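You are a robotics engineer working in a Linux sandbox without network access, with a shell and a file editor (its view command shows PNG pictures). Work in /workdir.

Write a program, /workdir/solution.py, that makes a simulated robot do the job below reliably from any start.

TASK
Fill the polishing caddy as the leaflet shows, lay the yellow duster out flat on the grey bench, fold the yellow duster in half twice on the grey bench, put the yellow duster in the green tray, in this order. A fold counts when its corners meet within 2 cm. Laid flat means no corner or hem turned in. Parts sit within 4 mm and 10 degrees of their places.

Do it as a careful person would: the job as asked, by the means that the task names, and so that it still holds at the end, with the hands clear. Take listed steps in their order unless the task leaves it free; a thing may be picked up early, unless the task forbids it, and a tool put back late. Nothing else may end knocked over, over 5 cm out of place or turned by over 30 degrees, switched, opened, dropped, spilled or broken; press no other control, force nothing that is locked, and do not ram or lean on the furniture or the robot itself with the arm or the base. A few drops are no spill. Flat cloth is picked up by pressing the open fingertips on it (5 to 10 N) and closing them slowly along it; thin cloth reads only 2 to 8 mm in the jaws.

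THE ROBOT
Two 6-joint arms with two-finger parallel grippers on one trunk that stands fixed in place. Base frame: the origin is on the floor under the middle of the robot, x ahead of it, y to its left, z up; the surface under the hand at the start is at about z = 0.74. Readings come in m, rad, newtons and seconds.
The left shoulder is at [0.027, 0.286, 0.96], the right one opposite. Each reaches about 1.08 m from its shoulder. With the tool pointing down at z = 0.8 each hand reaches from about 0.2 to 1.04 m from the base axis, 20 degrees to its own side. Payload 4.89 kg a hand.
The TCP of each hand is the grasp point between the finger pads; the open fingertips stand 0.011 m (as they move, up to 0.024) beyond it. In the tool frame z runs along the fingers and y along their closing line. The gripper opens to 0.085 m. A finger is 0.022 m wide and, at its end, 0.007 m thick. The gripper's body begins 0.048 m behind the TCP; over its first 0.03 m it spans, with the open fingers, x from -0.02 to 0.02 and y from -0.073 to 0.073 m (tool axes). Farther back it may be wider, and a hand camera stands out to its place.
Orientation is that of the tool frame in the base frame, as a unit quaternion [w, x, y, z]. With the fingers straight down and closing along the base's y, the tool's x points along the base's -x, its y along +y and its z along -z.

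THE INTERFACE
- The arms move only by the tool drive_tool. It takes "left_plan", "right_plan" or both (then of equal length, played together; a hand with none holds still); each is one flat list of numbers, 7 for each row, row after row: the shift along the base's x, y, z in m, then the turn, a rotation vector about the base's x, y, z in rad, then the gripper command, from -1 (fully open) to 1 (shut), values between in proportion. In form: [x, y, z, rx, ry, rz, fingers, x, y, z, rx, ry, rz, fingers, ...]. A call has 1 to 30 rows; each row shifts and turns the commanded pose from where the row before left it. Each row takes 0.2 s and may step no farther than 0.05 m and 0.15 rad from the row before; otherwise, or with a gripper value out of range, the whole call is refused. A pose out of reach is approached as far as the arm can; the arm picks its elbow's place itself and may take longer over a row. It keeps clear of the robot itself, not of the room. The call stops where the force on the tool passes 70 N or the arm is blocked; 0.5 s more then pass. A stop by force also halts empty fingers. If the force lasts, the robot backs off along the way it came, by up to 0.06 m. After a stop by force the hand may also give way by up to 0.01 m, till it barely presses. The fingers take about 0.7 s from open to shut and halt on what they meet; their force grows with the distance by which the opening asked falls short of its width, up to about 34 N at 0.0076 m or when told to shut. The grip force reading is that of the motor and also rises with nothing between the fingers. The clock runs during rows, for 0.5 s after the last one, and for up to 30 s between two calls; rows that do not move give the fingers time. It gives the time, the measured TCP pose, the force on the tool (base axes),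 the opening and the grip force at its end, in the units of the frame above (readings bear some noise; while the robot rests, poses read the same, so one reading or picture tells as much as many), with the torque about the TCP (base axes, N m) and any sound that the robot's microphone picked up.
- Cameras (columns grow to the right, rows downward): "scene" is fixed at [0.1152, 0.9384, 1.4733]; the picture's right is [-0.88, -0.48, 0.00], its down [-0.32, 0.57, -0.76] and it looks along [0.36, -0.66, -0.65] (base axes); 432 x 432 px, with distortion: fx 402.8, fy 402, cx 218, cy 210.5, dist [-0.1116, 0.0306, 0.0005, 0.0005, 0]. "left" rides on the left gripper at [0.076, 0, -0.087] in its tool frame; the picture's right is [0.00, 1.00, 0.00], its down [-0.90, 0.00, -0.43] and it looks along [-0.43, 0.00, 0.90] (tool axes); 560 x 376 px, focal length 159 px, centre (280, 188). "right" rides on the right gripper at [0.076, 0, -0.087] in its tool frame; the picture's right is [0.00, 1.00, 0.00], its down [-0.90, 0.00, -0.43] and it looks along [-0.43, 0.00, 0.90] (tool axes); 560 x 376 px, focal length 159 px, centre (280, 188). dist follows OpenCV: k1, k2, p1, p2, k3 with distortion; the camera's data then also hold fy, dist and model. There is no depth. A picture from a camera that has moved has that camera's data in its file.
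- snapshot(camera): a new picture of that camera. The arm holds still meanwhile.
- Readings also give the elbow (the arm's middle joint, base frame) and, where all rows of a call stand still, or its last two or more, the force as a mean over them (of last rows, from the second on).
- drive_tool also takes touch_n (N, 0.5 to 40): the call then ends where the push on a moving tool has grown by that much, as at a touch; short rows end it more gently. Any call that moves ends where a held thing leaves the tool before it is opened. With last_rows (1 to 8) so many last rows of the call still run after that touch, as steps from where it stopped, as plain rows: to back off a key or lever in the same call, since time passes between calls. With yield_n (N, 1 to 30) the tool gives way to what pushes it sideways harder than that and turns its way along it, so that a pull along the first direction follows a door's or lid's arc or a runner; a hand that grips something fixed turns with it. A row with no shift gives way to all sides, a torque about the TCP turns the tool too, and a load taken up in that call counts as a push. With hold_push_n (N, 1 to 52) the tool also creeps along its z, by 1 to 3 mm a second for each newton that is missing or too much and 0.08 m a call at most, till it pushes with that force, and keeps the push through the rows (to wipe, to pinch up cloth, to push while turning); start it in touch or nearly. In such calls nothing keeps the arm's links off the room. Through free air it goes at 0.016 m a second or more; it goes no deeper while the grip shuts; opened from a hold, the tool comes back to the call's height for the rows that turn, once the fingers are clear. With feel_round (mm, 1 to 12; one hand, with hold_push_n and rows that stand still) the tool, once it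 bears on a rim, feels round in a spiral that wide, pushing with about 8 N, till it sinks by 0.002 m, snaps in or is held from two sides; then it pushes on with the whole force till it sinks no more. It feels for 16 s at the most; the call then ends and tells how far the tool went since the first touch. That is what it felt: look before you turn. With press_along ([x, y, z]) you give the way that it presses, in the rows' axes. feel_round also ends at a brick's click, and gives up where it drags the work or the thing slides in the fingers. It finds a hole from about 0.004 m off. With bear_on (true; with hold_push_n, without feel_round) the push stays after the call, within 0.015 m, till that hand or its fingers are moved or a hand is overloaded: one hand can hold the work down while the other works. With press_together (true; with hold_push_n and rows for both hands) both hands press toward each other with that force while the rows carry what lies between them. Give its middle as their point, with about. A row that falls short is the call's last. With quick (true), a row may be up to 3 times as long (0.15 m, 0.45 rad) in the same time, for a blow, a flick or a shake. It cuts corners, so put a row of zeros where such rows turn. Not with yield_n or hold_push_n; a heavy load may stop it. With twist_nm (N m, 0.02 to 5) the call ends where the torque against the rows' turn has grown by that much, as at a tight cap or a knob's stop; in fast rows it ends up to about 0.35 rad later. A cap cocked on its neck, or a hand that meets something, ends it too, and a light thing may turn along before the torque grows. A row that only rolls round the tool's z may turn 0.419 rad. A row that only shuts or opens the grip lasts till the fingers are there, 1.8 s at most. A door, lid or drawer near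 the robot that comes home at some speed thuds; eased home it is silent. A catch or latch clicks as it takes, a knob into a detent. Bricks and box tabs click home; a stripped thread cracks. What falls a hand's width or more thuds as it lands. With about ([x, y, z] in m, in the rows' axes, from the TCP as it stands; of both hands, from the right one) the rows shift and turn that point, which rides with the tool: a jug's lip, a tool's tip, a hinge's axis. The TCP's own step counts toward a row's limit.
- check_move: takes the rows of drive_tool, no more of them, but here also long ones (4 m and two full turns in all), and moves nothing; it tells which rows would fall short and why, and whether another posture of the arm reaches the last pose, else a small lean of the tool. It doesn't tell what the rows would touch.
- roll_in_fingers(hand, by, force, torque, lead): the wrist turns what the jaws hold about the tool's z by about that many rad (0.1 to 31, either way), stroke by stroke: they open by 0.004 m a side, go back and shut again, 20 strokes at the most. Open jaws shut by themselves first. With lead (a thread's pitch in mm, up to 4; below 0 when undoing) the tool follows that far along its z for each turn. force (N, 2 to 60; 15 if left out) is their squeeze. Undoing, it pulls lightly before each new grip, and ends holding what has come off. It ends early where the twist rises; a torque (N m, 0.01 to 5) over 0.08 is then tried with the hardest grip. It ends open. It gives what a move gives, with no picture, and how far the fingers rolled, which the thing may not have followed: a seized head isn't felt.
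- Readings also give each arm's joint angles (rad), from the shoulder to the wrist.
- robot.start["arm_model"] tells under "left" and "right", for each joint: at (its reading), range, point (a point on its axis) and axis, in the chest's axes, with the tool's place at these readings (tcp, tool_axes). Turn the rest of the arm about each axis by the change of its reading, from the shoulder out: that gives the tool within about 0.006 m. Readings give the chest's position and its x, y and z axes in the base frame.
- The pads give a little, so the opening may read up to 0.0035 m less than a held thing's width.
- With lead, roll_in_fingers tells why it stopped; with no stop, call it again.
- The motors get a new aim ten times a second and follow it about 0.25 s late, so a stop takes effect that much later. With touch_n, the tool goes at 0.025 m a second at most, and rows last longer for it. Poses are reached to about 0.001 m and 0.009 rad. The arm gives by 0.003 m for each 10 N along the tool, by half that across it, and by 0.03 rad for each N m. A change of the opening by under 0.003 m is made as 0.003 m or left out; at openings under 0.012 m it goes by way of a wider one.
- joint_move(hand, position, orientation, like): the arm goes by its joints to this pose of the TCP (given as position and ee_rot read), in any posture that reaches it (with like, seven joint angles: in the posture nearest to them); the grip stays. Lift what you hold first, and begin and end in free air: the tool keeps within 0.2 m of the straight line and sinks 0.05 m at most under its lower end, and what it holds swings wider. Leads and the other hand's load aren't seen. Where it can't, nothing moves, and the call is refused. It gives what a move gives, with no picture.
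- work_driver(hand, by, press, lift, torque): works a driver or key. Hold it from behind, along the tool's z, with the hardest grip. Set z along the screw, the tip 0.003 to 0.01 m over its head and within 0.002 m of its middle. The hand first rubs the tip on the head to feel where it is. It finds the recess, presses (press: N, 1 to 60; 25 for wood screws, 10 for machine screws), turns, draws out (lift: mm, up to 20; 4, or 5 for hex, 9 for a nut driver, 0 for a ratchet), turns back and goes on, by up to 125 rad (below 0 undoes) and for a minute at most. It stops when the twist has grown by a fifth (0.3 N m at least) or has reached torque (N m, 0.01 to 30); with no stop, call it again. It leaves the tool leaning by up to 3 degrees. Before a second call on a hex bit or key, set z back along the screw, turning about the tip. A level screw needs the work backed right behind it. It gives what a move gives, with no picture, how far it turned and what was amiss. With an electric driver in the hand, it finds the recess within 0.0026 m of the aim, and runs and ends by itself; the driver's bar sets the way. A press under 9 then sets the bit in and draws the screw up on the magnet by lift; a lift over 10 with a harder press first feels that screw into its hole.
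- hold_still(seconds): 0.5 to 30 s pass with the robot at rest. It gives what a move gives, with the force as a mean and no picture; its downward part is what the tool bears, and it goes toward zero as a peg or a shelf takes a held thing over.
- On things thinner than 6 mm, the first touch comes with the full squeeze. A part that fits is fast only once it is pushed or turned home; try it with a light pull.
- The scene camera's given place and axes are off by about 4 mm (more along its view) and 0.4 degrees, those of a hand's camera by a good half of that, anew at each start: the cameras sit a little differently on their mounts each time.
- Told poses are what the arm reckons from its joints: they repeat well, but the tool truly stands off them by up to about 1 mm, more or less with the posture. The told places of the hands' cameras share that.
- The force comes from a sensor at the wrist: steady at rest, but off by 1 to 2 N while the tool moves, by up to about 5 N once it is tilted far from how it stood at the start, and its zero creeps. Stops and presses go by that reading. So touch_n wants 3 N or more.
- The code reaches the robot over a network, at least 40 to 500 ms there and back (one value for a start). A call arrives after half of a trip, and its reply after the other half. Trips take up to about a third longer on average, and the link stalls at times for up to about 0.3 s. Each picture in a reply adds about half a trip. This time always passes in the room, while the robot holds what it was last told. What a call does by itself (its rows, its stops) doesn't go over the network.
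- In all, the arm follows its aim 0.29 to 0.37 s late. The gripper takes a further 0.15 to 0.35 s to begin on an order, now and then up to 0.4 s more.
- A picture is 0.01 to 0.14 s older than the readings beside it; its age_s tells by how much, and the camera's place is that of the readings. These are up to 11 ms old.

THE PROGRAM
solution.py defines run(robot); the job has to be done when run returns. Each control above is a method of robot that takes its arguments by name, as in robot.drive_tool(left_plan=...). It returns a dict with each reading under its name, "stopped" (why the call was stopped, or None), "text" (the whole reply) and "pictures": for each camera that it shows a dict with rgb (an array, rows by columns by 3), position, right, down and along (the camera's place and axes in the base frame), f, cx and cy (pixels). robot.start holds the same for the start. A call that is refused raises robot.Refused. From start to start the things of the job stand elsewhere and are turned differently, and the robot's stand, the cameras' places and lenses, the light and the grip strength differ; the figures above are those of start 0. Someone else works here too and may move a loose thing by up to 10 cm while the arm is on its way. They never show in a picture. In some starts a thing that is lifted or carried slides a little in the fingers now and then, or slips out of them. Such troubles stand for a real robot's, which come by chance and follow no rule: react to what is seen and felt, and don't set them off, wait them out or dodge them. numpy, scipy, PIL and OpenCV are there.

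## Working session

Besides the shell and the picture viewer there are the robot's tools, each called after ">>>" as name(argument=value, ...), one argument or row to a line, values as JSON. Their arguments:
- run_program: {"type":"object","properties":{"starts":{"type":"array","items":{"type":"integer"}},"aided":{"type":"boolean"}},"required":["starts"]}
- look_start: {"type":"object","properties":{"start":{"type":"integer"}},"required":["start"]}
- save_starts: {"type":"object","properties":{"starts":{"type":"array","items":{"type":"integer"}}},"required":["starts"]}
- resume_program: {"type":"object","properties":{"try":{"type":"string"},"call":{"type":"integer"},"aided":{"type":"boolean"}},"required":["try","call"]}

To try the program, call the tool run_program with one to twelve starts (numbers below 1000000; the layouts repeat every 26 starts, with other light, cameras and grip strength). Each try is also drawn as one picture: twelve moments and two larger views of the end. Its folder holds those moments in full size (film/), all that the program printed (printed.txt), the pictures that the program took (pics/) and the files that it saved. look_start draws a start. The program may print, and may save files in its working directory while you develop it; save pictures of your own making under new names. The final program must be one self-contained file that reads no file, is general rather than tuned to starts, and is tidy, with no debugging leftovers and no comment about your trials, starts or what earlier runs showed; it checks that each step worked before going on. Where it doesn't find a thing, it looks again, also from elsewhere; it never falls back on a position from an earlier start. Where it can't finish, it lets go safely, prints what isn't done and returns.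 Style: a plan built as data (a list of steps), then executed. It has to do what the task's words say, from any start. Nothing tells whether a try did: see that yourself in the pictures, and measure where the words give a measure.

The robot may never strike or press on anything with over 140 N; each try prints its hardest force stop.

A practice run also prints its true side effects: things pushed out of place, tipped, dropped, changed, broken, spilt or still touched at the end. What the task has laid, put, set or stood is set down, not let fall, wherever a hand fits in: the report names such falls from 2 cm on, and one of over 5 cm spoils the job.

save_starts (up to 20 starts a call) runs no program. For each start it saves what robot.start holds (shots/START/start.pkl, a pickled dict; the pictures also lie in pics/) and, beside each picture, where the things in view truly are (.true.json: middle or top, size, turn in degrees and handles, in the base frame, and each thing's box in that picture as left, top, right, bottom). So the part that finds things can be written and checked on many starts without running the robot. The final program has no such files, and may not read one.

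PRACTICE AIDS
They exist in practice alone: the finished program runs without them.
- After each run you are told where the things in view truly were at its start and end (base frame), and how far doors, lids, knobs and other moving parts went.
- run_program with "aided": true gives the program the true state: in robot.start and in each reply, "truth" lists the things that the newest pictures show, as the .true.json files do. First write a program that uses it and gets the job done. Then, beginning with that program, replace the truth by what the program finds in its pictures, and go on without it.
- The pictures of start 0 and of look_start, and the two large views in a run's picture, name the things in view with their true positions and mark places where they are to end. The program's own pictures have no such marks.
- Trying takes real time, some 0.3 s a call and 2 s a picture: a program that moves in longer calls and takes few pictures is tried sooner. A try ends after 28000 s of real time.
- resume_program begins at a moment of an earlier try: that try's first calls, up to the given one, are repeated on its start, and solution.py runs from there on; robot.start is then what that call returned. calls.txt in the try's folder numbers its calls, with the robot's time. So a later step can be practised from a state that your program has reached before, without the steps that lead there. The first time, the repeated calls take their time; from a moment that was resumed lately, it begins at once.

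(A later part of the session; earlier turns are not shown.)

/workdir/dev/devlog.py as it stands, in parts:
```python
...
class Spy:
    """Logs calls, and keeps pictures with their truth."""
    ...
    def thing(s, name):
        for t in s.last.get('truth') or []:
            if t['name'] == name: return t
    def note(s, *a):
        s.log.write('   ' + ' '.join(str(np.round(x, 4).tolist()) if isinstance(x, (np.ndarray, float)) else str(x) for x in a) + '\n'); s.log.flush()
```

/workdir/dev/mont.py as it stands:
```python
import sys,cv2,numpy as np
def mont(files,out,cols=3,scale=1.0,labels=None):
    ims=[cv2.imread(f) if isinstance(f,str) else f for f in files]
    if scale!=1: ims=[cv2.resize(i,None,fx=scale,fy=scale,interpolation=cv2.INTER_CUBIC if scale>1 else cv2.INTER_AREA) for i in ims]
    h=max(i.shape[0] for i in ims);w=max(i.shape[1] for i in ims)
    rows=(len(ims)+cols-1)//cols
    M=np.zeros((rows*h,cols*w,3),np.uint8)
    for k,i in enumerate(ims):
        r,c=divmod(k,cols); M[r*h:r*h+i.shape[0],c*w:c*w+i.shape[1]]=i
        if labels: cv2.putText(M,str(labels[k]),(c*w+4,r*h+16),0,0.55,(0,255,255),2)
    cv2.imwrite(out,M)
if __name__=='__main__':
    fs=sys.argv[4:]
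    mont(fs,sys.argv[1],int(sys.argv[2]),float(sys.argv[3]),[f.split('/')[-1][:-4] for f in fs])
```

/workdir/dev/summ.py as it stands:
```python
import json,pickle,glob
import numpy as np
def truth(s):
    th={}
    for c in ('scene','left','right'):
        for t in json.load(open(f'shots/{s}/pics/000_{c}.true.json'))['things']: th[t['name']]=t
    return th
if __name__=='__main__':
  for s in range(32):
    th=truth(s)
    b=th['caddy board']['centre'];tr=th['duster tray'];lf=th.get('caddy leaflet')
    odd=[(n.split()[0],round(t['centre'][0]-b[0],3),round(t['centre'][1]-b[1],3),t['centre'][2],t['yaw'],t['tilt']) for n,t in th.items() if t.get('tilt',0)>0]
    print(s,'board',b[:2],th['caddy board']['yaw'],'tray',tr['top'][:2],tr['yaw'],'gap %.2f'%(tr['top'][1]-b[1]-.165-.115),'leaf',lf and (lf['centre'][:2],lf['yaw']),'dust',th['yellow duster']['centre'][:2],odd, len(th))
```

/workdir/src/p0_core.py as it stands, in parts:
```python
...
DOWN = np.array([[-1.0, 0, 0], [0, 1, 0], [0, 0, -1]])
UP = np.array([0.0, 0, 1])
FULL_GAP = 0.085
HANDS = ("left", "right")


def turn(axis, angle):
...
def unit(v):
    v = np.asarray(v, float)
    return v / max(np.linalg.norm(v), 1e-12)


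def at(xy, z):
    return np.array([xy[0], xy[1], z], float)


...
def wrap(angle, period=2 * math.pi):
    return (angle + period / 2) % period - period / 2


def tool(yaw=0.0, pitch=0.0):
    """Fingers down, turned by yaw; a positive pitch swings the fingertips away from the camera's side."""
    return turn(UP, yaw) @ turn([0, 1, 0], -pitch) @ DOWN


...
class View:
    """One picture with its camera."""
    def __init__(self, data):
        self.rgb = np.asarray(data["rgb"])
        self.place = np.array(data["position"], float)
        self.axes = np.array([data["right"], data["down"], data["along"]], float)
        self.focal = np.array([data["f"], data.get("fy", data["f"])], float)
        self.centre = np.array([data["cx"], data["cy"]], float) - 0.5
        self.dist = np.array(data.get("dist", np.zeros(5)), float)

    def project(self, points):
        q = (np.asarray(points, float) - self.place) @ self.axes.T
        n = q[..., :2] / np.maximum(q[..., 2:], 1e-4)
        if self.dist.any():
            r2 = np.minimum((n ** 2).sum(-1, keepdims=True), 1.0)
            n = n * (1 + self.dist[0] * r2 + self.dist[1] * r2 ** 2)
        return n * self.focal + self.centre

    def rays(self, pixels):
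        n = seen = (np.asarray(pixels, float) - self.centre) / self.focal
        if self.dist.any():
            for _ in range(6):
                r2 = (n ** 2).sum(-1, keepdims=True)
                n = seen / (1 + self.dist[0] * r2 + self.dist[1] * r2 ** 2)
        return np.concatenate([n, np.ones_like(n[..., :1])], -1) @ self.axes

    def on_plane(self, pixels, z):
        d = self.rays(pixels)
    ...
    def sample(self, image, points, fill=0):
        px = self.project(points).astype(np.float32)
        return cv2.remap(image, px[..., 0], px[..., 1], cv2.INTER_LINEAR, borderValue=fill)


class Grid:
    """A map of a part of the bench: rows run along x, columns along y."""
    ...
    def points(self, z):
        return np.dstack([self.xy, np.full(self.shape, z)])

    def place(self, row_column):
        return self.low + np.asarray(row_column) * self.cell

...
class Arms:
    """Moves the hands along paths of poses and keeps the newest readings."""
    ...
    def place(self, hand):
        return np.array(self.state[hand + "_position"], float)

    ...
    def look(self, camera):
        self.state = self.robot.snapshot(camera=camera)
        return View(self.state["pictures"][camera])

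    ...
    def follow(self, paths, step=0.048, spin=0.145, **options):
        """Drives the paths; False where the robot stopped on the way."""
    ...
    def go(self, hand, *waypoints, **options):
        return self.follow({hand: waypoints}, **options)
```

```bash
cd /workdir; cat /tmp/load.txt; cat runs/007_start1/log.txt | cut -c1-230; for d in runs/007*; do tail -1 $d/log.txt | cut -c1-260; done;  python3 dev/mont.py view/a.png 4 0.8 $(for d in runs/007*/; do ls $d/pics/*.png | tail -n +4; done)
```

```text
0.06 0.05 0.01 3/139 1468
0.12 0.07 0.01 1/139 1470
0.14 0.07 0.01 1/139 1472
#1 t=2.2 real=4 drive_tool {'left_plan': 7, 'right_plan': 7} left:p=[0.6412, 0.1991, 0.7903] F=[0.1, -0.1, 0.1] gap=0.0503 gf=0.0 right:p=[0.4994, -0.2304, 1.0501] F=[-0.2, -0.1, 0.0] gap=0.085 gf=0.1
#2 t=4.4 real=12 drive_tool {'left_plan': 1, 'touch_n': 4} left:p=[0.6411, 0.1988, 0.7662] F=[0.2, 0.2, 1.9] gap=0.0503 gf=0.7 STOP stopped in row 1 (left hand): the force on the tool changed by as much as was asked; the commanded
#3 t=8.0 real=31 drive_tool {'left_plan': 8, 'hold_push_n': 7} left:p=[0.6415, 0.1987, 0.7693] F=[-0.9, 0.5, 7.2] gap=0.0094 gf=27.0
#4 t=10.7 real=46 drive_tool {'left_plan': 9} left:p=[0.509, 0.1955, 1.1161] F=[0.4, 0.2, -0.3] gap=0.0074 gf=21.3
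#5 t= real=47 snapshot {'camera': 'scene'}  snap001 open=0.11 top=1.116 own=[[0.549, 0.229, 0.991], [0.535, 0.149, 0.855], [0.467, 0.233, 0.953], [0.486, 0.214, 0.998]]
#6 t=15.1 real=65 drive_tool {'left_plan': 16} left:p=[0.7609, 0.1947, 0.7994] F=[-0.1, 0.2, 0.0] gap=0.007 gf=21.6
#7 t=18.6 real=75 drive_tool {'left_plan': 8} left:p=[0.6793, 0.1958, 0.9804] F=[0.0, 0.0, -0.4] gap=0.0597 gf=0.0
#8 t= real=76 snapshot {'camera': 'left'}  snap002 open=0.24 top=0.8 own=[[0.731, 0.274, 0.742], [0.591, 0.106, 0.741], [0.575, 0.201, 0.742], [0.687, 0.237, 0.744]]
#9 t=21.0 real=78 drive_tool {'left_plan': 6} left:p=[0.5971, 0.1965, 0.7749] F=[0.3, 0.3, -0.2] gap=0.0398 gf=0.1
#10 t=22.6 real=82 drive_tool {'left_plan': 1, 'touch_n': 4} left:p=[0.5968, 0.1972, 0.7647] F=[-0.1, 0.0, 2.1] gap=0.0402 gf=0.1 STOP stopped in row 1 (left hand): the force on the tool changed by as much as was asked; the comman
#11 t=26.3 real=95 drive_tool {'left_plan': 8, 'hold_push_n': 7} left:p=[0.5975, 0.1967, 0.7658] F=[-0.3, -1.4, 6.4] gap=0.002 gf=29.5
#12 t=29.6 real=109 drive_tool {'left_plan': 12} left:p=[0.4887, 0.1953, 1.1659] F=[0.2, 0.6, -0.7] gap=0.002 gf=29.5
#13 t= real=111 snapshot {'camera': 'scene'}  snap003 open=0.12 top=1.153 own=[[0.475, 0.246, 0.748], [0.488, 0.142, 0.87], [0.467, 0.196, 1.153], [0.515, 0.141, 0.866]]
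#14 t=34.0 real=125 drive_tool {'left_plan': 16} left:p=[0.7805, 0.1948, 0.85] F=[0.0, 0.1, 0.7] gap=0.002 gf=29.8
#15 t=37.0 real=130 drive_tool {'left_plan': 7} left:p=[0.6799, 0.1955, 0.9802] F=[-0.3, -0.1, 0.3] gap=0.0601 gf=0.0
#16 t= real=132 snapshot {'camera': 'left'}  snap004 open=0.31 top=0.823 own=[[0.454, 0.212, 0.741], [0.659, 0.155, 0.741], [0.817, 0.152, 0.823], [0.655, 0.162, 0.741]]
#16 t= real=132 snapshot {'camera': 'left'}  snap004 open=0.31 top=0.823 own=[[0.454, 0.212, 0.741], [0.659, 0.155, 0.741], [0.817, 0.152, 0.823], [0.655, 0.162, 0.741]]
#16 t= real=137 snapshot {'camera': 'left'}  snap004 open=0.35 top=0.786 own=[[0.567, 0.051, 0.743], [0.84, 0.103, 0.755], [0.616, 0.085, 0.741], [0.535, 0.122, 0.742]]
#16 t= real=152 snapshot {'camera': 'left'}  snap004 open=0.28 top=0.808 own=[[0.576, 0.173, 0.764], [0.714, 0.168, 0.768], [0.591, 0.146, 0.741], [0.538, 0.206, 0.741]]
```

View /workdir/view/a.png

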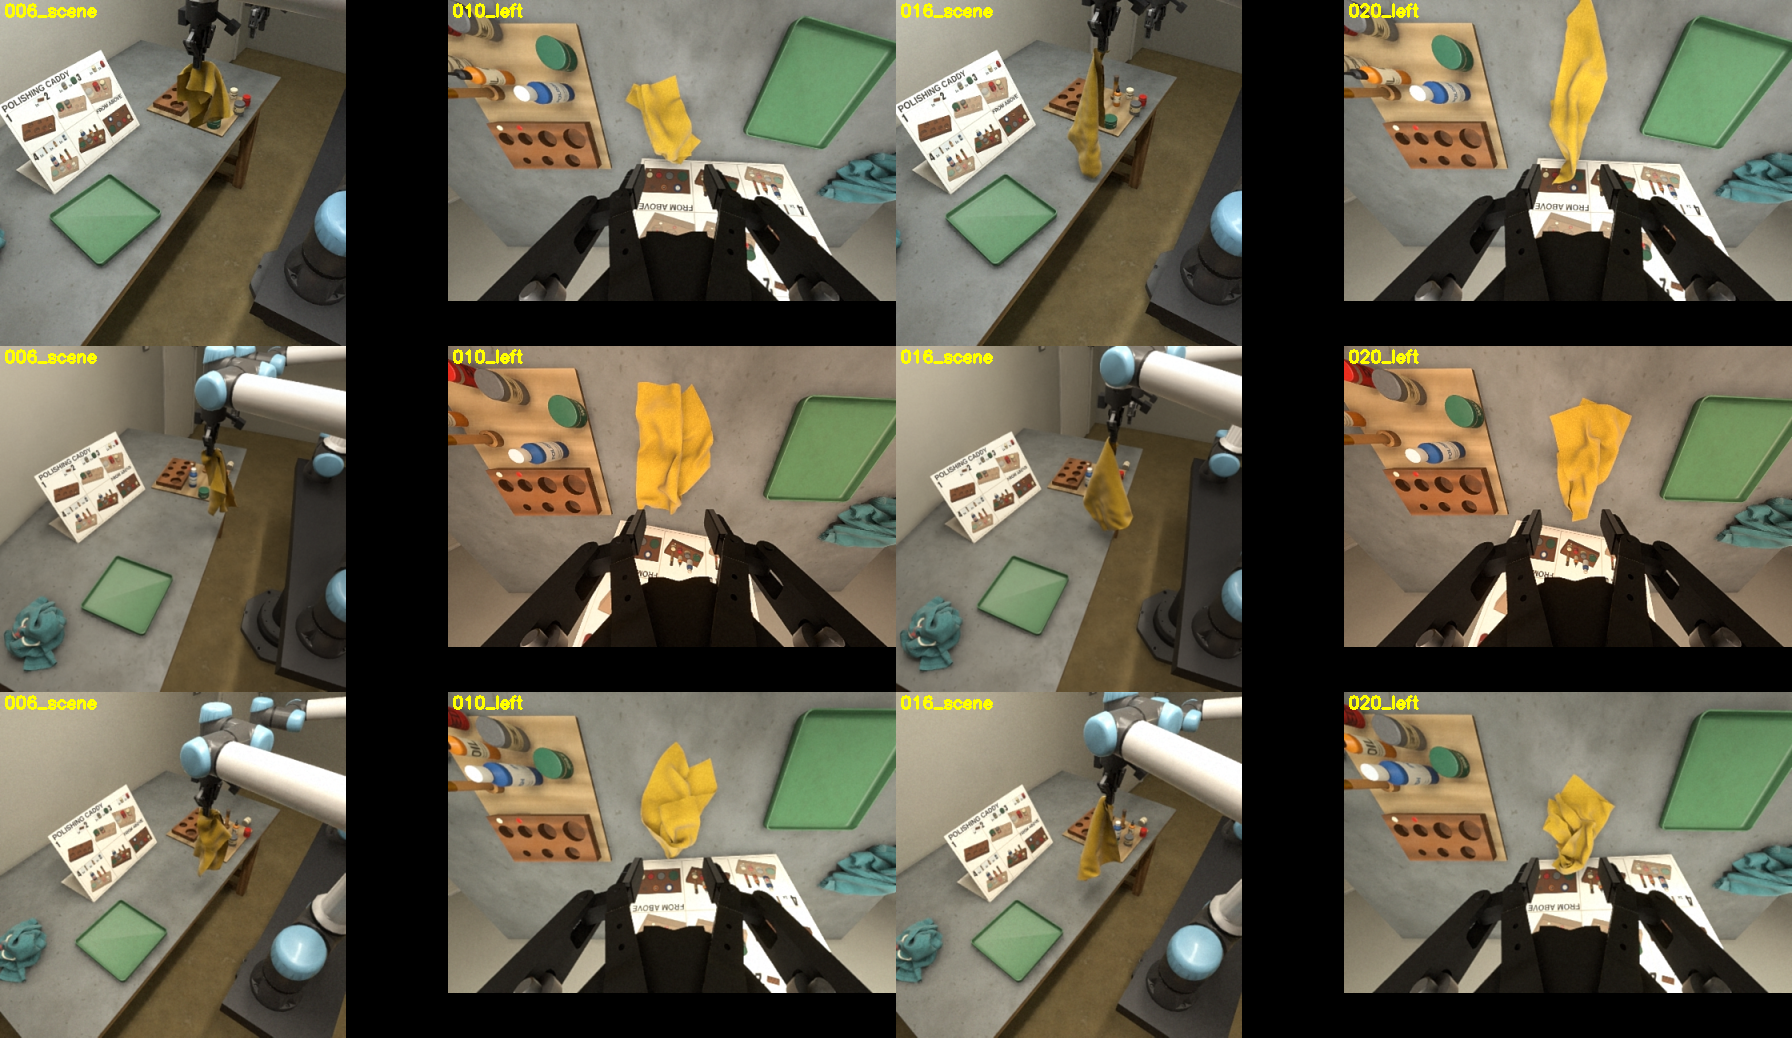

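```bash
cd /workdir; cat > dev/colstat.py <<'E'
import sys,pickle; sys.path[:0]=['src','dev']
from p0_core import *
from summ import truth
rows={}
for s in range(32):
    d=pickle.load(open(f'shots/{s}/start.pkl','rb')); T=truth(s)
    v=View(d['pictures']['left']); b=np.array(T['caddy board']['centre'])
    def col(p,r=1):
        u=np.round(v.project(p)).astype(int)
        if not(3<u[0]<556 and 3<u[1]<212): return None
        return np.median(v.rgb[u[1]-r:u[1]+r+1,u[0]-r:u[0]+r+1].reshape(-1,3),0)
    cs=[c for c in (col([b[0]-0.19+dx,b[1]+0.2+dy,0.74],3) for dx in (0,0.02) for dy in (0.05,0.1,0.15)) if c is not None]
    if not cs: continue
    g=np.median(cs,0); rows.setdefault('bench raw',[]).append(g)
    pts={'duster':np.array(T['yellow duster']['centre'])+[0,0,.02],'tray':T['duster tray']['top'],'board':b+[0.05,0.145,-0.002],'caddy':b+[0.13,0.10,0.022],'floor':[0.25,0.45,0.0]}
    for n in ('green wax tin','steel wool roll','red touch-up pot','cream touch-up pot','blue polish bottle'):
        if T[n]['tilt']==0: pts[n]=at(T[n]['centre'],T[n]['foot_top_z'][1])
    for n,p in pts.items():
        c=col(p)
        if c is not None: rows.setdefault(n,[]).append(c/g*100)
for n,r in rows.items():
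    r=np.array(r); hsv=cv2.cvtColor((r/255).astype(np.float32)[None],cv2.COLOR_RGB2HSV)[0]
    print(n,len(r),'rgb',np.percentile(r,[0,50,100],axis=0).round().T.tolist(),'H',np.percentile(hsv[:,0],[0,10,50,90,100]).round(),'S',np.percentile(hsv[:,1],[0,10,50,90,100]).round(2))
E
python3 dev/colstat.py
```

```text
bench raw 31 rgb [[122.0, 144.0, 187.0], [120.0, 142.0, 191.0], [108.0, 138.0, 190.0]] H [ 27.  30.  51. 171. 192.] S [0.01 0.02 0.05 0.14 0.24]
duster 31 rgb [[77.0, 150.0, 174.0], [59.0, 125.0, 145.0], [27.0, 45.0, 70.0]] H [38. 42. 44. 47. 53.] S [0.57 0.62 0.7  0.73 0.75]
tray 31 rgb [[69.0, 77.0, 85.0], [101.0, 110.0, 123.0], [74.0, 83.0, 91.0]] H [127. 128. 130. 132. 133.] S [0.24 0.28 0.3  0.31 0.32]
board 30 rgb [[65.0, 85.0, 99.0], [62.0, 83.0, 98.0], [53.0, 81.0, 99.0]] H [ 18.  24.  45. 262. 348.] S [0.   0.01 0.04 0.24 0.34]
floor 31 rgb [[66.0, 90.0, 107.0], [58.0, 89.0, 106.0], [41.0, 85.0, 108.0]] H [  0.   9.  39. 278. 349.] S [0.   0.01 0.06 0.4  0.41]
green wax tin 22 rgb [[42.0, 53.0, 69.0], [75.0, 85.0, 97.0], [59.0, 71.0, 83.0]] H [148. 149. 151. 152. 153.] S [0.29 0.33 0.39 0.44 0.45]
steel wool roll 26 rgb [[74.0, 87.0, 107.0], [74.0, 86.0, 106.0], [74.0, 88.0, 110.0]] H [156. 231. 256. 290. 331.] S [0.   0.01 0.02 0.03 0.03]
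red touch-up pot 28 rgb [[51.0, 152.0, 176.0], [29.0, 36.0, 50.0], [22.0, 28.0, 47.0]] H [ 2.  3.  3. 12. 29.] S [0.37 0.7  0.81 0.83 0.84]
cream touch-up pot 23 rgb [[136.0, 167.0, 194.0], [134.0, 165.0, 188.0], [134.0, 152.0, 166.0]] H [ 34.  42.  56. 195. 353.] S [0.02 0.03 0.1  0.17 0.19]
blue polish bottle 25 rgb [[136.0, 170.0, 203.0], [134.0, 175.0, 195.0], [133.0, 181.0, 206.0]] H [  3.  16. 222. 273. 321.] S [0.01 0.02 0.05 0.13 0.19]
caddy 11 rgb [[105.0, 111.0, 132.0], [71.0, 75.0, 90.0], [48.0, 53.0, 63.0]] H [22. 22. 23. 24. 24.] S [0.5  0.51 0.53 0.55 0.58]
```

```bash
cd /workdir; python3 - <<'E'
s=open('src/p0_core.py').read()
s=s.replace('''        self.dist = np.array(data.get("dist", np.zeros(5)), float)
''','''        self.dist = np.array(data.get("dist", np.zeros(5)), float)
        self.balance()

    def balance(self):
        """Hue, saturation and value, with the grey bench taken as neutral and as value 1."""
        rgb = self.rgb.astype(np.float32)
        spots = self.project(Grid((0.47, -0.5), (0.85, 0.8), 0.01).points(BENCH_Z)).reshape(-1, 2)
        rows = rgb.shape[0] if self.dist.any() else CLEAR_ROWS
        spots = spots[(spots >= 0).all(1) & (spots[:, 0] < rgb.shape[1] - 1) & (spots[:, 1] < rows - 1)].astype(int)
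        seen = rgb[spots[:, 1], spots[:, 0]] if len(spots) > 40 else rgb[:rows:4, ::4].reshape(-1, 3)
        grey = np.array([140.0, 138, 132])
        for reach in (0.28, 0.15, 0.08):
            ratio = seen / grey
            near = (np.ptp(ratio, axis=1) < reach * ratio.max(1)) & (ratio.max(1) > 0.4) & (seen.max(1) < 245)
            if near.sum() > 10:
                grey = np.median(seen[near], axis=0)
        self.colour = rgb / grey.astype(np.float32)
        self.hue, self.sat, self.val = cv2.split(cv2.cvtColor(self.colour, cv2.COLOR_RGB2HSV))
''').replace('HANDS = ("left", "right")','HANDS = ("left", "right")\nBENCH_Z = 0.74\nCLEAR_ROWS = 203')
open('src/p0_core.py','w').write(s)
E
cat > dev/exp3.py <<'E'
SIDE=0.295
def yellowness(v):
    c=v.colour
    y=(np.minimum(c[...,0],c[...,1]*1.25)-c[...,2])/np.maximum(c[...,0],0.15)
    return (y*((v.hue>35)&(v.hue<65)&(v.val>0.25))).astype(np.float32)
def outline(v,low,high,z=BENCH_Z+0.003):
    g=Grid(low,high,0.001)
    m=(v.sample(yellowness(v),g.points(z))>0.42).astype(np.uint8)
    m=cv2.morphologyEx(m,cv2.MORPH_CLOSE,np.ones((5,5),np.uint8))
    cs,_=cv2.findContours(m,cv2.RETR_EXTERNAL,cv2.CHAIN_APPROX_NONE)
    c=max(cs,key=cv2.contourArea)[:,0,::-1]
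    p=g.place(c)
    s=ndimage.gaussian_filter1d(p,2,axis=0,mode='wrap')
    d=np.r_[0,np.cumsum(np.linalg.norm(np.diff(np.vstack([s,s[:1]]),axis=0),axis=1))]
    t=np.arange(0,d[-1],0.001)
    return np.stack([np.interp(t,d[:-1],s[:,k]) for k in (0,1)],1)
def straight_run(o,i,sgn):
    best=None
    for n in range(25,200,5):
        p=o[(i+sgn*np.arange(6,n))%len(o)]
        m=p.mean(0); d=np.linalg.svd(p-m)[2][0]; d*=np.sign(d@(p[-1]-p[0]))
        if best and np.abs((p-m)@[-d[1],d[0]]).max()>0.003: break
        best=(n*0.001,m,d)
    return best
def tip_at(o,i):
    (l1,m1,d1),(l2,m2,d2)=straight_run(o,i,1),straight_run(o,i,-1)
    return dict(p=o[i],u=unit(d1+d2),ang=math.degrees(math.acos(np.clip(d1@d2,-1,1))),runs=[(l1,d1),(l2,d2)])
def pinch(a, hands, gap, push=7):
    path=[(None,None,gap)]+[(None,None,g) for g in np.linspace(gap,0,5)[1:]]+[(None,None,0.)]*2
    a.follow({h:path for h in hands},hold_push_n=push)
def near_yaw(yaw,pref): return pref+wrap(yaw-pref,math.pi)
def grab(a,h,q,R,gap=0.04):
    a.go(h,(at(q,0.84),R,gap),(at(q,0.772),))
    a.go(h,(at(q,0.755),),touch_n=4)
    pinch(a,[h],gap)
def hang_length(a,robot):
    v=a.look('right'); top=a.place('left')
    g=Grid((-0.12,0.0),(0.12,0.46),0.002)
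    side=unit(np.cross(top-v.place,UP))
    pts=top+g.xy[...,:1]*side-g.xy[...,1:]*UP
    m=v.sample(yellowness(v),pts)>0.42
    lab,n=ndimage.label(m); k=np.argmax(np.bincount(lab[m]))
    L=g.xy[...,1][lab==k].max()
    d=robot.thing('yellow duster'); robot.note('hang',L,'true',d and top[2]-min(p[2] for p in d['own_corners']))
    return L
def run(robot):
    robot=Spy(robot); a=Arms(robot)
    T={t['name']:t for t in robot.start['truth']}
    bx,by=T['caddy board']['centre'][:2]; front=bx-0.205; yc=by+0.165+0.18
    low,high=(front-0.02,yc-0.25),(front+0.42,yc+0.25)
    over=at([front+0.21,yc],1.02); side=(at([front+0.06,yc-0.36],1.0),tool(math.pi/2,1.15),0.085)
    a.follow({'left':[(over,DOWN,0.085)],'right':[side]})
    o=outline(a.look('left'),low,high)
    t=tip_at(o,np.argmax(np.linalg.norm(o-o.mean(0),axis=1)))
    t['u']=unit(o.mean(0)-t['p'])
    x0=np.array([front+0.05,yc-0.10]); e=unit([0.26,0.22])
    for k in range(4):
        robot.note('tip',t['p'],t['ang'],t['runs'][0][0],t['runs'][1][0])
        q=t['p']+t['u']*0.022; yaw=math.atan2(t['u'][1],t['u'][0]); ny=near_yaw(yaw,0.3); flip=abs(wrap(ny-yaw))>1
        grab(a,'left',q,tool(ny))
        ey=math.atan2(e[1],e[0])
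        Rl=tool(ey) if flip else tool(ey-math.pi+0.3)
        a.go('left',(at(q+t['u']*0.08,0.93),),(at(x0+e*0.03,1.18),tool(ny/2)))
        a.go('left',(None,),(None,))
        L=hang_length(a,robot)
        d=min(L,0.33)
        a.go('left',(at(x0,0.75+L),),(at(x0+e*d,0.74+max(L-d+0.04,0.05)),),step=0.03)
        if L>0.375: break
        a.go('left',(None,None,0.06),(None,),(None,),(a.place('left')+[0,0,0.08],),(over,DOWN,0.085))
        o=outline(a.look('left'),low,high)
        t=tip_at(o,np.argmax(np.linalg.norm(o-(x0+e*d),axis=1)))
    A=a.place('left')
    a.go('right',(at(x0+[0.08,-0.02],0.92),tool(0.5)))
    o=outline(a.look('right'),low,high)
    t=tip_at(o,np.argmin(o@e)); robot.note('C',t['p'],t['ang'],t['runs'][0][0],t['runs'][1][0])
    (l,h),(l2,h2)=sorted(t['runs'],key=lambda r:-r[0]); s=min(0.08,l-0.015)
    n=unit(h2-h*(h2@h)); Q=t['p']+h*s+n*0.011
    yaw=near_yaw(math.atan2(n[1],n[0]),0.6)
    grab(a,'right',Q,tool(yaw))
    span=math.hypot(SIDE,SIDE-s)-0.05
    xs=front+0.06; ym=yc+0.02
    a.follow({'left':[(at([front+0.2,ym+0.14],0.95),),(at([xs,ym+span/2],1.03),)],'right':[(at([front+0.1,ym-0.14],0.9),),(at([xs,ym-span/2],1.03),)]},step=0.04)
    a.look('scene')
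    a.follow({'left':[(at([xs,ym+span/2+0.03],1.03),)],'right':[(at([xs,ym-span/2-0.03],1.03),)]},touch_n=3)
    a.look('scene')
    yl,yr=a.place('left')[1]-0.005,a.place('right')[1]+0.005
    a.follow({'left':[(at([xs,yl],1.0),),(at([xs+0.24,yl],0.81),)],'right':[(at([xs,yr],1.0),),(at([xs+0.24,yr],0.81),)]},step=0.03)
    a.go('right',(None,None,0.06),(None,),(None,),(a.place('right')+[0,0,0.1],),(at([front+0.14,yc-0.05],0.98),tool(0.3),0.085))
    a.look('right'); a.look('scene')
E
cat src/p0_core.py dev/devlog.py dev/exp3.py > solution.py
```

```text
(no output)
```

>>> run_program(
  starts=[0,1,7,11,19,25],
  aided=true,
)

```text
start 0: the program ran to its end; ended at 95 s after 40 calls; force stops 0; side effects: duster is still touched; picture: runs/008_start0/film.png
truly, at the start (base frame, m): green wax tin middle [0.573, -0.024, 0.767], turned 94.0 degrees; steel wool roll middle [0.454, -0.105, 0.773], turned 47.0 degrees; red touch-up pot middle [0.496, -0.189, 0.769], turned -54.0 degrees; cream touch-up pot middle [0.58, -0.095, 0.769], turned -169.0 degrees; blue polish bottle middle [0.522, -0.119, 0.797], turned -61.0 degrees; orange oil bottle middle [0.592, -0.148, 0.795], turned -45.0 degrees; round dusting brush middle [0.56, -0.21, 0.801], turned -90.0 degrees; yellow duster middle [0.647, 0.205, 0.757], its own corners [[0.722, 0.246, 0.741], [0.747, 0.159, 0.746], [0.585, 0.23, 0.742], [0.57, 0.266, 0.741]], 26% lying open; grey bench top [0.795, 0.2, 0.74], turned -90.0 degrees; duster tray top [0.566, 0.535, 0.744], turned -76.0 degrees; caddy board middle [0.605, -0.13, 0.751], turned -90.0 degrees; polishing caddy middle [0.69, -0.13, 0.761], turned -90.0 degrees
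truly, at the end (base frame, m): green wax tin middle [0.573, -0.024, 0.767], turned 94.0 degrees; steel wool roll middle [0.454, -0.105, 0.773], turned 47.0 degrees; red touch-up pot middle [0.496, -0.189, 0.769], turned -54.0 degrees; cream touch-up pot middle [0.58, -0.095, 0.769], turned -169.0 degrees; blue polish bottle middle [0.522, -0.119, 0.797], turned -61.0 degrees; orange oil bottle middle [0.592, -0.148, 0.795], turned -45.0 degrees; round dusting brush middle [0.56, -0.21, 0.801], turned -90.0 degrees; yellow duster middle [0.669, 0.252, 0.748], its own corners [[0.573, 0.186, 0.744], [0.668, 0.069, 0.751], [0.512, 0.302, 0.741], [0.683, 0.432, 0.747]], 52% lying open; grey bench top [0.795, 0.2, 0.74], turned -90.0 degrees; duster tray top [0.566, 0.535, 0.744], turned -76.0 degrees; green tray middle [0.566, 0.535, 0.751], turned -76.0 degrees; caddy board middle [0.605, -0.13, 0.751], turned -90.0 degrees; caddy leaflet middle [0.952, 0.099, 0.873], turned -87.0 degrees; polishing caddy middle [0.69, -0.13, 0.761], turned -90.0 degrees; teal painting t-shirt middle [0.801, 0.787, 0.771], its own corners (two of the hem, then the upper outer ends) [[0.767, 0.774, 0.747], [0.794, 0.77, 0.741], [0.859, 0.702, 0.741], [0.773, 0.889, 0.741]], the middle of its top edge [0.845, 0.805, 0.742], 21% lying open

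start 1: the program ran to its end; ended at 76 s after 31 calls; force stops 0; side effects: none; picture: runs/008_start1/film.png
truly, at the start (base frame, m): green wax tin middle [0.544, -0.029, 0.767], turned 176.0 degrees; steel wool roll middle [0.498, -0.155, 0.773], turned 41.0 degrees; red touch-up pot middle [0.495, -0.223, 0.769], turned 45.0 degrees; cream touch-up pot middle [0.56, -0.245, 0.769], turned 127.0 degrees; blue polish bottle middle [0.61, -0.05, 0.797], turned -90.0 degrees; orange oil bottle middle [0.581, -0.167, 0.795], turned -157.0 degrees; round dusting brush middle [0.61, -0.21, 0.801], turned -90.0 degrees; yellow duster middle [0.641, 0.199, 0.758], its own corners [[0.705, 0.241, 0.741], [0.737, 0.153, 0.741], [0.605, 0.224, 0.758], [0.604, 0.304, 0.741]], 26% lying open; grey bench top [0.845, 0.2, 0.74], turned -90.0 degrees; duster tray top [0.616, 0.511, 0.744], turned -101.0 degrees; polishing caddy middle [0.74, -0.13, 0.761], turned -90.0 degrees; caddy board middle [0.655, -0.13, 0.751], turned -90.0 degrees; green tray middle [0.616, 0.511, 0.751], turned -101.0 degrees; caddy leaflet middle [0.89, 0.311, 0.873], turned -93.0 degrees
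truly, at the end (base frame, m): green wax tin middle [0.544, -0.029, 0.767], turned 176.0 degrees; steel wool roll middle [0.498, -0.155, 0.773], turned 41.0 degrees; red touch-up pot middle [0.495, -0.223, 0.769], turned 45.0 degrees; cream touch-up pot middle [0.56, -0.245, 0.769], turned 127.0 degrees; blue polish bottle middle [0.61, -0.05, 0.797], turned -90.0 degrees; orange oil bottle middle [0.581, -0.167, 0.795], turned -157.0 degrees; round dusting brush middle [0.61, -0.21, 0.801], turned -90.0 degrees; yellow duster middle [0.644, 0.073, 0.753], its own corners [[0.56, 0.011, 0.741], [0.609, 0.211, 0.742], [0.569, 0.034, 0.741], [0.735, 0.001, 0.752]], 33% lying open; grey bench top [0.845, 0.2, 0.74], turned -90.0 degrees; duster tray top [0.616, 0.511, 0.744], turned -101.0 degrees; green tray middle [0.616, 0.511, 0.751], turned -101.0 degrees; caddy leaflet middle [0.89, 0.311, 0.873], turned -93.0 degrees; teal painting t-shirt middle [0.851, 0.787, 0.771], its own corners (two of the hem, then the upper outer ends) [[0.817, 0.774, 0.747], [0.844, 0.771, 0.741], [0.908, 0.702, 0.741], [0.823, 0.889, 0.741]], the middle of its top edge [0.894, 0.805, 0.742], 21% lying open; caddy board middle [0.655, -0.13, 0.751], turned -90.0 degrees; polishing caddy middle [0.74, -0.13, 0.761], turned -90.0 degrees

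start 7: the program ran to its end; ended at 73 s after 31 calls; force stops 0; side effects: duster is still touched; picture: runs/008_start7/film.png
truly, at the start (base frame, m): green wax tin middle [0.477, -0.035, 0.767], turned -90.0 degrees; steel wool roll middle [0.441, -0.164, 0.773], turned -25.0 degrees; red touch-up pot middle [0.505, -0.184, 0.769], turned 127.0 degrees; cream touch-up pot middle [0.509, -0.244, 0.769], turned -94.0 degrees; blue polish bottle middle [0.54, -0.031, 0.797], turned 6.0 degrees; orange oil bottle middle [0.596, -0.126, 0.795], turned -176.0 degrees; round dusting brush middle [0.56, -0.21, 0.801], turned -90.0 degrees; yellow duster middle [0.657, 0.194, 0.764], its own corners [[0.693, 0.245, 0.741], [0.755, 0.183, 0.741], [0.636, 0.222, 0.801], [0.613, 0.282, 0.741]], 19% lying open; grey bench top [0.795, 0.2, 0.74], turned -90.0 degrees; duster tray top [0.664, 0.532, 0.744], turned -73.0 degrees; caddy board middle [0.605, -0.13, 0.751], turned -90.0 degrees; polishing caddy middle [0.69, -0.13, 0.761], turned -90.0 degrees; caddy leaflet middle [0.922, 0.084, 0.873], turned -88.0 degrees
truly, at the end (base frame, m): green wax tin middle [0.477, -0.035, 0.767], turned -90.0 degrees; steel wool roll middle [0.441, -0.164, 0.773], turned -25.0 degrees; red touch-up pot middle [0.505, -0.184, 0.769], turned 127.0 degrees; cream touch-up pot middle [0.509, -0.244, 0.769], turned -94.0 degrees; blue polish bottle middle [0.54, -0.031, 0.797], turned 6.0 degrees; orange oil bottle middle [0.596, -0.126, 0.795], turned -176.0 degrees; round dusting brush middle [0.56, -0.21, 0.801], turned -90.0 degrees; yellow duster middle [0.708, 0.253, 0.749], its own corners [[0.675, 0.393, 0.791], [0.585, 0.27, 0.741], [0.773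, 0.039, 0.741], [0.57, 0.222, 0.741]], 45% lying open; grey bench top [0.795, 0.2, 0.74], turned -90.0 degrees; duster tray top [0.664, 0.532, 0.744], turned -73.0 degrees; green tray middle [0.664, 0.532, 0.751], turned -73.0 degrees; caddy board middle [0.605, -0.13, 0.751], turned -90.0 degrees; caddy leaflet middle [0.922, 0.084, 0.873], turned -88.0 degrees; teal painting t-shirt middle [0.801, 0.787, 0.771], its own corners (two of the hem, then the upper outer ends) [[0.767, 0.774, 0.747], [0.794, 0.77, 0.741], [0.859, 0.702, 0.741], [0.773, 0.889, 0.741]], the middle of its top edge [0.845, 0.805, 0.742], 21% lying open; polishing caddy middle [0.69, -0.13, 0.761], turned -90.0 degrees

start 11: the program ran to its end; ended at 40 s after 22 calls; force stops 0; side effects: duster is still touched; picture: runs/008_start11/film.png
truly, at the start (base frame, m): green wax tin middle [0.564, -0.113, 0.767], turned 115.0 degrees; steel wool roll middle [0.527, -0.213, 0.773], turned -90.0 degrees; red touch-up pot middle [0.505, -0.281, 0.769], turned 140.0 degrees; cream touch-up pot middle [0.5, -0.404, 0.756], turned -1.0 degrees; blue polish bottle middle [0.635, -0.171, 0.797], turned -71.0 degrees; orange oil bottle middle [0.572, -0.361, 0.795], turned 58.0 degrees; round dusting brush middle [0.61, -0.31, 0.801], turned -90.0 degrees; yellow duster middle [0.645, 0.101, 0.762], its own corners [[0.706, 0.128, 0.744], [0.728, 0.044, 0.742], [0.65, 0.128, 0.789], [0.571, 0.176, 0.746]], 20% lying open; grey bench top [0.845, 0.1, 0.74], turned -90.0 degrees; duster tray top [0.655, 0.464, 0.744], turned -92.0 degrees; caddy board middle [0.655, -0.23, 0.751], turned -90.0 degrees; polishing caddy middle [0.74, -0.23, 0.761], turned -90.0 degrees
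truly, at the end (base frame, m): green wax tin middle [0.564, -0.113, 0.767], turned 115.0 degrees; steel wool roll middle [0.527, -0.213, 0.773], turned -90.0 degrees; red touch-up pot middle [0.505, -0.281, 0.769], turned 140.0 degrees; cream touch-up pot middle [0.5, -0.404, 0.756], turned -1.0 degrees; blue polish bottle middle [0.635, -0.171, 0.797], turned -71.0 degrees; orange oil bottle middle [0.572, -0.361, 0.795], turned 58.0 degrees; round dusting brush middle [0.61, -0.31, 0.801], turned -90.0 degrees; yellow duster middle [0.754, 0.126, 0.752], its own corners [[0.624, 0.086, 0.741], [0.782, -0.052, 0.741], [0.623, 0.138, 0.741], [0.732, 0.322, 0.79]], 42% lying open; grey bench top [0.845, 0.1, 0.74], turned -90.0 degrees; duster tray top [0.655, 0.464, 0.744], turned -92.0 degrees; green tray middle [0.655, 0.464, 0.751], turned -92.0 degrees; caddy leaflet middle [0.986, 0.111, 0.873], turned -104.0 degrees; caddy board middle [0.655, -0.23, 0.751], turned -90.0 degrees; teal painting t-shirt middle [0.851, 0.687, 0.771], its own corners (two of the hem, then the upper outer ends) [[0.817, 0.674, 0.747], [0.844, 0.671, 0.741], [0.908, 0.602, 0.741], [0.823, 0.789, 0.741]], the middle of its top edge [0.894, 0.705, 0.742], 21% lying open; polishing caddy middle [0.74, -0.23, 0.761], turned -90.0 degrees

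start 19: the program ran to its end; ended at 127 s after 49 calls; force stops 0; side effects: none; picture: runs/008_start19/film.png
truly, at the start (base frame, m): green wax tin middle [0.497, 0.0, 0.767], turned 80.0 degrees; steel wool roll middle [0.474, -0.108, 0.769], turned 64.0 degrees; red touch-up pot middle [0.618, -0.258, 0.769], turned -102.0 degrees; cream touch-up pot middle [0.524, -0.194, 0.769], turned 79.0 degrees; blue polish bottle middle [0.601, -0.024, 0.797], turned -171.0 degrees; orange oil bottle middle [0.641, -0.167, 0.795], turned 2.0 degrees; round dusting brush middle [0.61, -0.21, 0.801], turned -90.0 degrees; yellow duster middle [0.678, 0.207, 0.762], its own corners [[0.727, 0.24, 0.741], [0.779, 0.179, 0.747], [0.634, 0.231, 0.787], [0.612, 0.282, 0.741]], 20% lying open; grey bench top [0.845, 0.2, 0.74], turned -90.0 degrees; duster tray top [0.639, 0.481, 0.744], turned -75.0 degrees; caddy board middle [0.655, -0.13, 0.751], turned -90.0 degrees; green tray middle [0.639, 0.481, 0.751], turned -75.0 degrees
truly, at the end (base frame, m): green wax tin middle [0.497, 0.0, 0.767], turned 80.0 degrees; steel wool roll middle [0.474, -0.108, 0.769], turned 64.0 degrees; red touch-up pot middle [0.618, -0.258, 0.769], turned -102.0 degrees; cream touch-up pot middle [0.524, -0.194, 0.769], turned 79.0 degrees; blue polish bottle middle [0.601, -0.024, 0.797], turned -171.0 degrees; orange oil bottle middle [0.641, -0.167, 0.795], turned 2.0 degrees; round dusting brush middle [0.61, -0.21, 0.801], turned -90.0 degrees; yellow duster middle [0.616, 0.091, 0.755], its own corners [[0.713, 0.09, 0.756], [0.626, 0.05, 0.741], [0.54, 0.175, 0.775], [0.556, 0.056, 0.757]], 29% lying open; grey bench top [0.845, 0.2, 0.74], turned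 -90.0 degrees; duster tray top [0.639, 0.481, 0.744], turned -75.0 degrees; green tray middle [0.639, 0.481, 0.751], turned -75.0 degrees; caddy leaflet middle [1.02, 0.176, 0.873], turned -73.0 degrees; caddy board middle [0.655, -0.13, 0.751], turned -90.0 degrees; teal painting t-shirt middle [0.851, 0.787, 0.771], its own corners (two of the hem, then the upper outer ends) [[0.817, 0.774, 0.747], [0.844, 0.77, 0.741], [0.909, 0.702, 0.741], [0.823, 0.889, 0.741]], the middle of its top edge [0.895, 0.805, 0.742], 21% lying open; polishing caddy middle [0.74, -0.13, 0.761], turned -90.0 degrees

start 25: the program ran to its end; ended at 52 s after 22 calls; force stops 0; side effects: duster is still touched; picture: runs/008_start25/film.png
truly, at the start (base frame, m): green wax tin middle [0.452, -0.108, 0.767], turned 77.0 degrees; steel wool roll middle [0.522, -0.099, 0.773], turned 75.0 degrees; red touch-up pot middle [0.528, -0.355, 0.769], turned 17.0 degrees; cream touch-up pot middle [0.452, -0.366, 0.769], turned -57.0 degrees; blue polish bottle middle [0.551, -0.167, 0.797], turned 90.0 degrees; orange oil bottle middle [0.505, -0.272, 0.795], turned 159.0 degrees; round dusting brush middle [0.56, -0.31, 0.801], turned -90.0 degrees; yellow duster middle [0.554, 0.088, 0.759], its own corners [[0.615, 0.121, 0.741], [0.665, 0.059, 0.741], [0.481, 0.082, 0.741], [0.544, 0.183, 0.741]], 23% lying open; grey bench top [0.795, 0.1, 0.74], turned -90.0 degrees; duster tray top [0.63, 0.316, 0.744], turned -59.0 degrees; caddy board middle [0.605, -0.23, 0.751], turned -90.0 degrees; polishing caddy middle [0.69, -0.23, 0.761], turned -90.0 degrees; green tray middle [0.63, 0.316, 0.751], turned -59.0 degrees
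truly, at the end (base frame, m): green wax tin middle [0.452, -0.108, 0.767], turned 77.0 degrees; steel wool roll middle [0.522, -0.099, 0.773], turned 75.0 degrees; red touch-up pot middle [0.528, -0.355, 0.769], turned 17.0 degrees; cream touch-up pot middle [0.452, -0.366, 0.769], turned -57.0 degrees; blue polish bottle middle [0.551, -0.167, 0.797], turned 90.0 degrees; orange oil bottle middle [0.505, -0.272, 0.795], turned 159.0 degrees; round dusting brush middle [0.56, -0.31, 0.801], turned -90.0 degrees; yellow duster middle [0.597, 0.311, 0.762], its own corners [[0.511, 0.164, 0.742], [0.495, 0.355, 0.766], [0.689, 0.35, 0.756], [0.53, 0.376, 0.748]], 32% lying open; grey bench top [0.795, 0.1, 0.74], turned -90.0 degrees; duster tray top [0.63, 0.316, 0.744], turned -59.0 degrees; green tray middle [0.63, 0.316, 0.751], turned -59.0 degrees; caddy leaflet middle [0.947, 0.139, 0.873], turned -97.0 degrees; caddy board middle [0.605, -0.23, 0.751], turned -90.0 degrees; teal painting t-shirt middle [0.801, 0.687, 0.771], its own corners (two of the hem, then the upper outer ends) [[0.767, 0.674, 0.747], [0.794, 0.671, 0.741], [0.858, 0.602, 0.741], [0.773, 0.789, 0.741]], the middle of its top edge [0.844, 0.705, 0.742], 21% lying open; polishing caddy middle [0.69, -0.23, 0.761], turned -90.0 degrees
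```

```bash
cd /workdir; for d in runs/008*; do echo $d; grep -v "^#" $d/log.txt; grep "touch_n': 3" $d/log.txt | cut -c1-230;  tail -1 $d/log.txt | cut -c1-260; done;  python3 dev/mont.py view/a.png 4 0.8 $(for d in runs/008*/; do ls $d/pics/*.png | tail -n 6 | sed -n '1,2p;4,5p'; done)
```

```text
runs/008_start0
   tip [0.5281, 0.2135] 93.2456 0.115 0.065
   hang 0.34 true 0.3555
   tip [0.5187, 0.1545] 85.234 0.05 0.115
   hang 0.312 true 0.3054
   tip [0.53, 0.1375] 91.5726 0.115 0.08
   hang 0.384 true 0.3904
   C [0.4532, 0.1341] 98.1371 0.115 0.04
#35 t=86.5 real=280 drive_tool {'left_plan': 1, 'right_plan': 1, 'touch_n': 3} left:p=[0.4603, 0.4008, 1.0301] F=[-0.2, -2.4, -0.5] gap=0.0029 gf=11.2 right:p=[0.4596, 0.0695, 1.0287] F=[0.4, 2.6, 0.0] gap=0.0029 gf=9.9 STOP stopp
#40 t= real=309 snapshot {'camera': 'scene'}  snap011 open=0.52 top=0.799 own=[[0.573, 0.186, 0.744], [0.668, 0.069, 0.751], [0.512, 0.302, 0.741], [0.683, 0.432, 0.747]]
runs/008_start1
   tip [0.7349, 0.1634] 62.9058 0.025 0.035
   hang 0.336 true 0.3662
   tip [0.4303, 0.2256] 55.71 0.035 0.08
   hang 0.404 true 0.4649
   C [0.4308, 0.2357] 109.428 0.055 0.07
#26 t=67.5 real=175 drive_tool {'left_plan': 1, 'right_plan': 1, 'touch_n': 3} left:p=[0.5102, 0.4302, 1.0299] F=[-0.3, -0.5, -0.3] gap=0.0 gf=0.1 right:p=[0.5102, 0.0396, 1.0307] F=[0.2, 0.1, -0.7] gap=0.0023 gf=4.8
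#31 t= real=196 snapshot {'camera': 'scene'}  snap009 open=0.33 top=0.775 own=[[0.56, 0.011, 0.741], [0.609, 0.211, 0.742], [0.569, 0.034, 0.741], [0.735, 0.001, 0.752]]
runs/008_start11
   tip [0.5784, 0.1902] 71.0568 0.09 0.05
   hang 0.386 true 0.3697
   C [0.5527, -0.015] 113.1245 0.035 0.04
#17 t=32.8 real=106 drive_tool {'left_plan': 1, 'right_plan': 1, 'touch_n': 3} left:p=[0.5104, 0.3183, 1.03] F=[0.5, -4.5, 0.4] gap=0.0088 gf=33.1 right:p=[0.5098, -0.0482, 1.0288] F=[-0.1, 4.9, 0.0] gap=0.0099 gf=32.1 STOP stoppe
#22 t= real=132 snapshot {'camera': 'scene'}  snap007 open=0.42 top=0.803 own=[[0.624, 0.086, 0.741], [0.782, -0.052, 0.741], [0.623, 0.138, 0.741], [0.732, 0.322, 0.79]]
runs/008_start19
   tip [0.7794, 0.1859] 58.7207 0.035 0.04
   hang 0.346 true 0.3656
   tip [0.4304, 0.2104] 35.8587 0.03 0.17
   hang 0.374 true 0.3985
   tip [0.5567, 0.0861] 95.6076 0.04 0.105
   hang 0.336 true 0.358
   tip [0.5842, 0.1232] 134.0916 0.085 0.05
   hang 0.434 true 0.4345
   C [0.5867, 0.126] 130.167 0.105 0.045
#44 t=117.9 real=332 drive_tool {'left_plan': 1, 'right_plan': 1, 'touch_n': 3} left:p=[0.5102, 0.4221, 1.0303] F=[0.7, -0.1, -0.4] gap=0.0 gf=0.0 right:p=[0.5099, 0.0479, 1.0304] F=[0.1, -0.2, -0.6] gap=0.0023 gf=12.0
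#49 t= real=356 snapshot {'camera': 'scene'}  snap013 open=0.29 top=0.795 own=[[0.713, 0.09, 0.756], [0.626, 0.05, 0.741], [0.54, 0.175, 0.775], [0.556, 0.056, 0.757]]
runs/008_start25
   tip [0.4795, 0.0064] 75.5765 0.05 0.025
   hang 0.382 true 0.3674
   C [0.5622, -0.0504] 47.3251 0.16 0.105
#17 t=44.3 real=157 drive_tool {'left_plan': 2, 'right_plan': 2, 'touch_n': 3} left:p=[0.4598, 0.3224, 1.0301] F=[0.1, -0.4, -1.0] gap=0.0032 gf=2.6 right:p=[0.4596, -0.0529, 1.0304] F=[0.2, 0.2, -0.4] gap=0.0 gf=0.3
#22 t= real=187 snapshot {'camera': 'scene'}  snap007 open=0.32 top=0.806 own=[[0.511, 0.164, 0.742], [0.495, 0.355, 0.766], [0.689, 0.35, 0.756], [0.53, 0.376, 0.748]]
runs/008_start7
   tip [0.6266, 0.1047] 79.5808 0.095 0.045
   hang 0.282 true 0.3054
   tip [0.5776, 0.0758] 82.9798 0.045 0.075
   hang 0.398 true 0.4189
   C [0.4802, 0.1158] 95.9355 0.065 0.07
#26 t=64.8 real=208 drive_tool {'left_plan': 1, 'right_plan': 1, 'touch_n': 3} left:p=[0.4604, 0.414, 1.0297] F=[-0.8, -4.4, -0.4] gap=0.0023 gf=22.1 right:p=[0.4601, 0.0558, 1.0285] F=[0.6, 3.1, 0.1] gap=0.0026 gf=14.2 STOP stopp
#31 t= real=236 snapshot {'camera': 'scene'}  snap009 open=0.45 top=0.797 own=[[0.675, 0.393, 0.791], [0.585, 0.27, 0.741], [0.773, 0.039, 0.741], [0.57, 0.222, 0.741]]
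```

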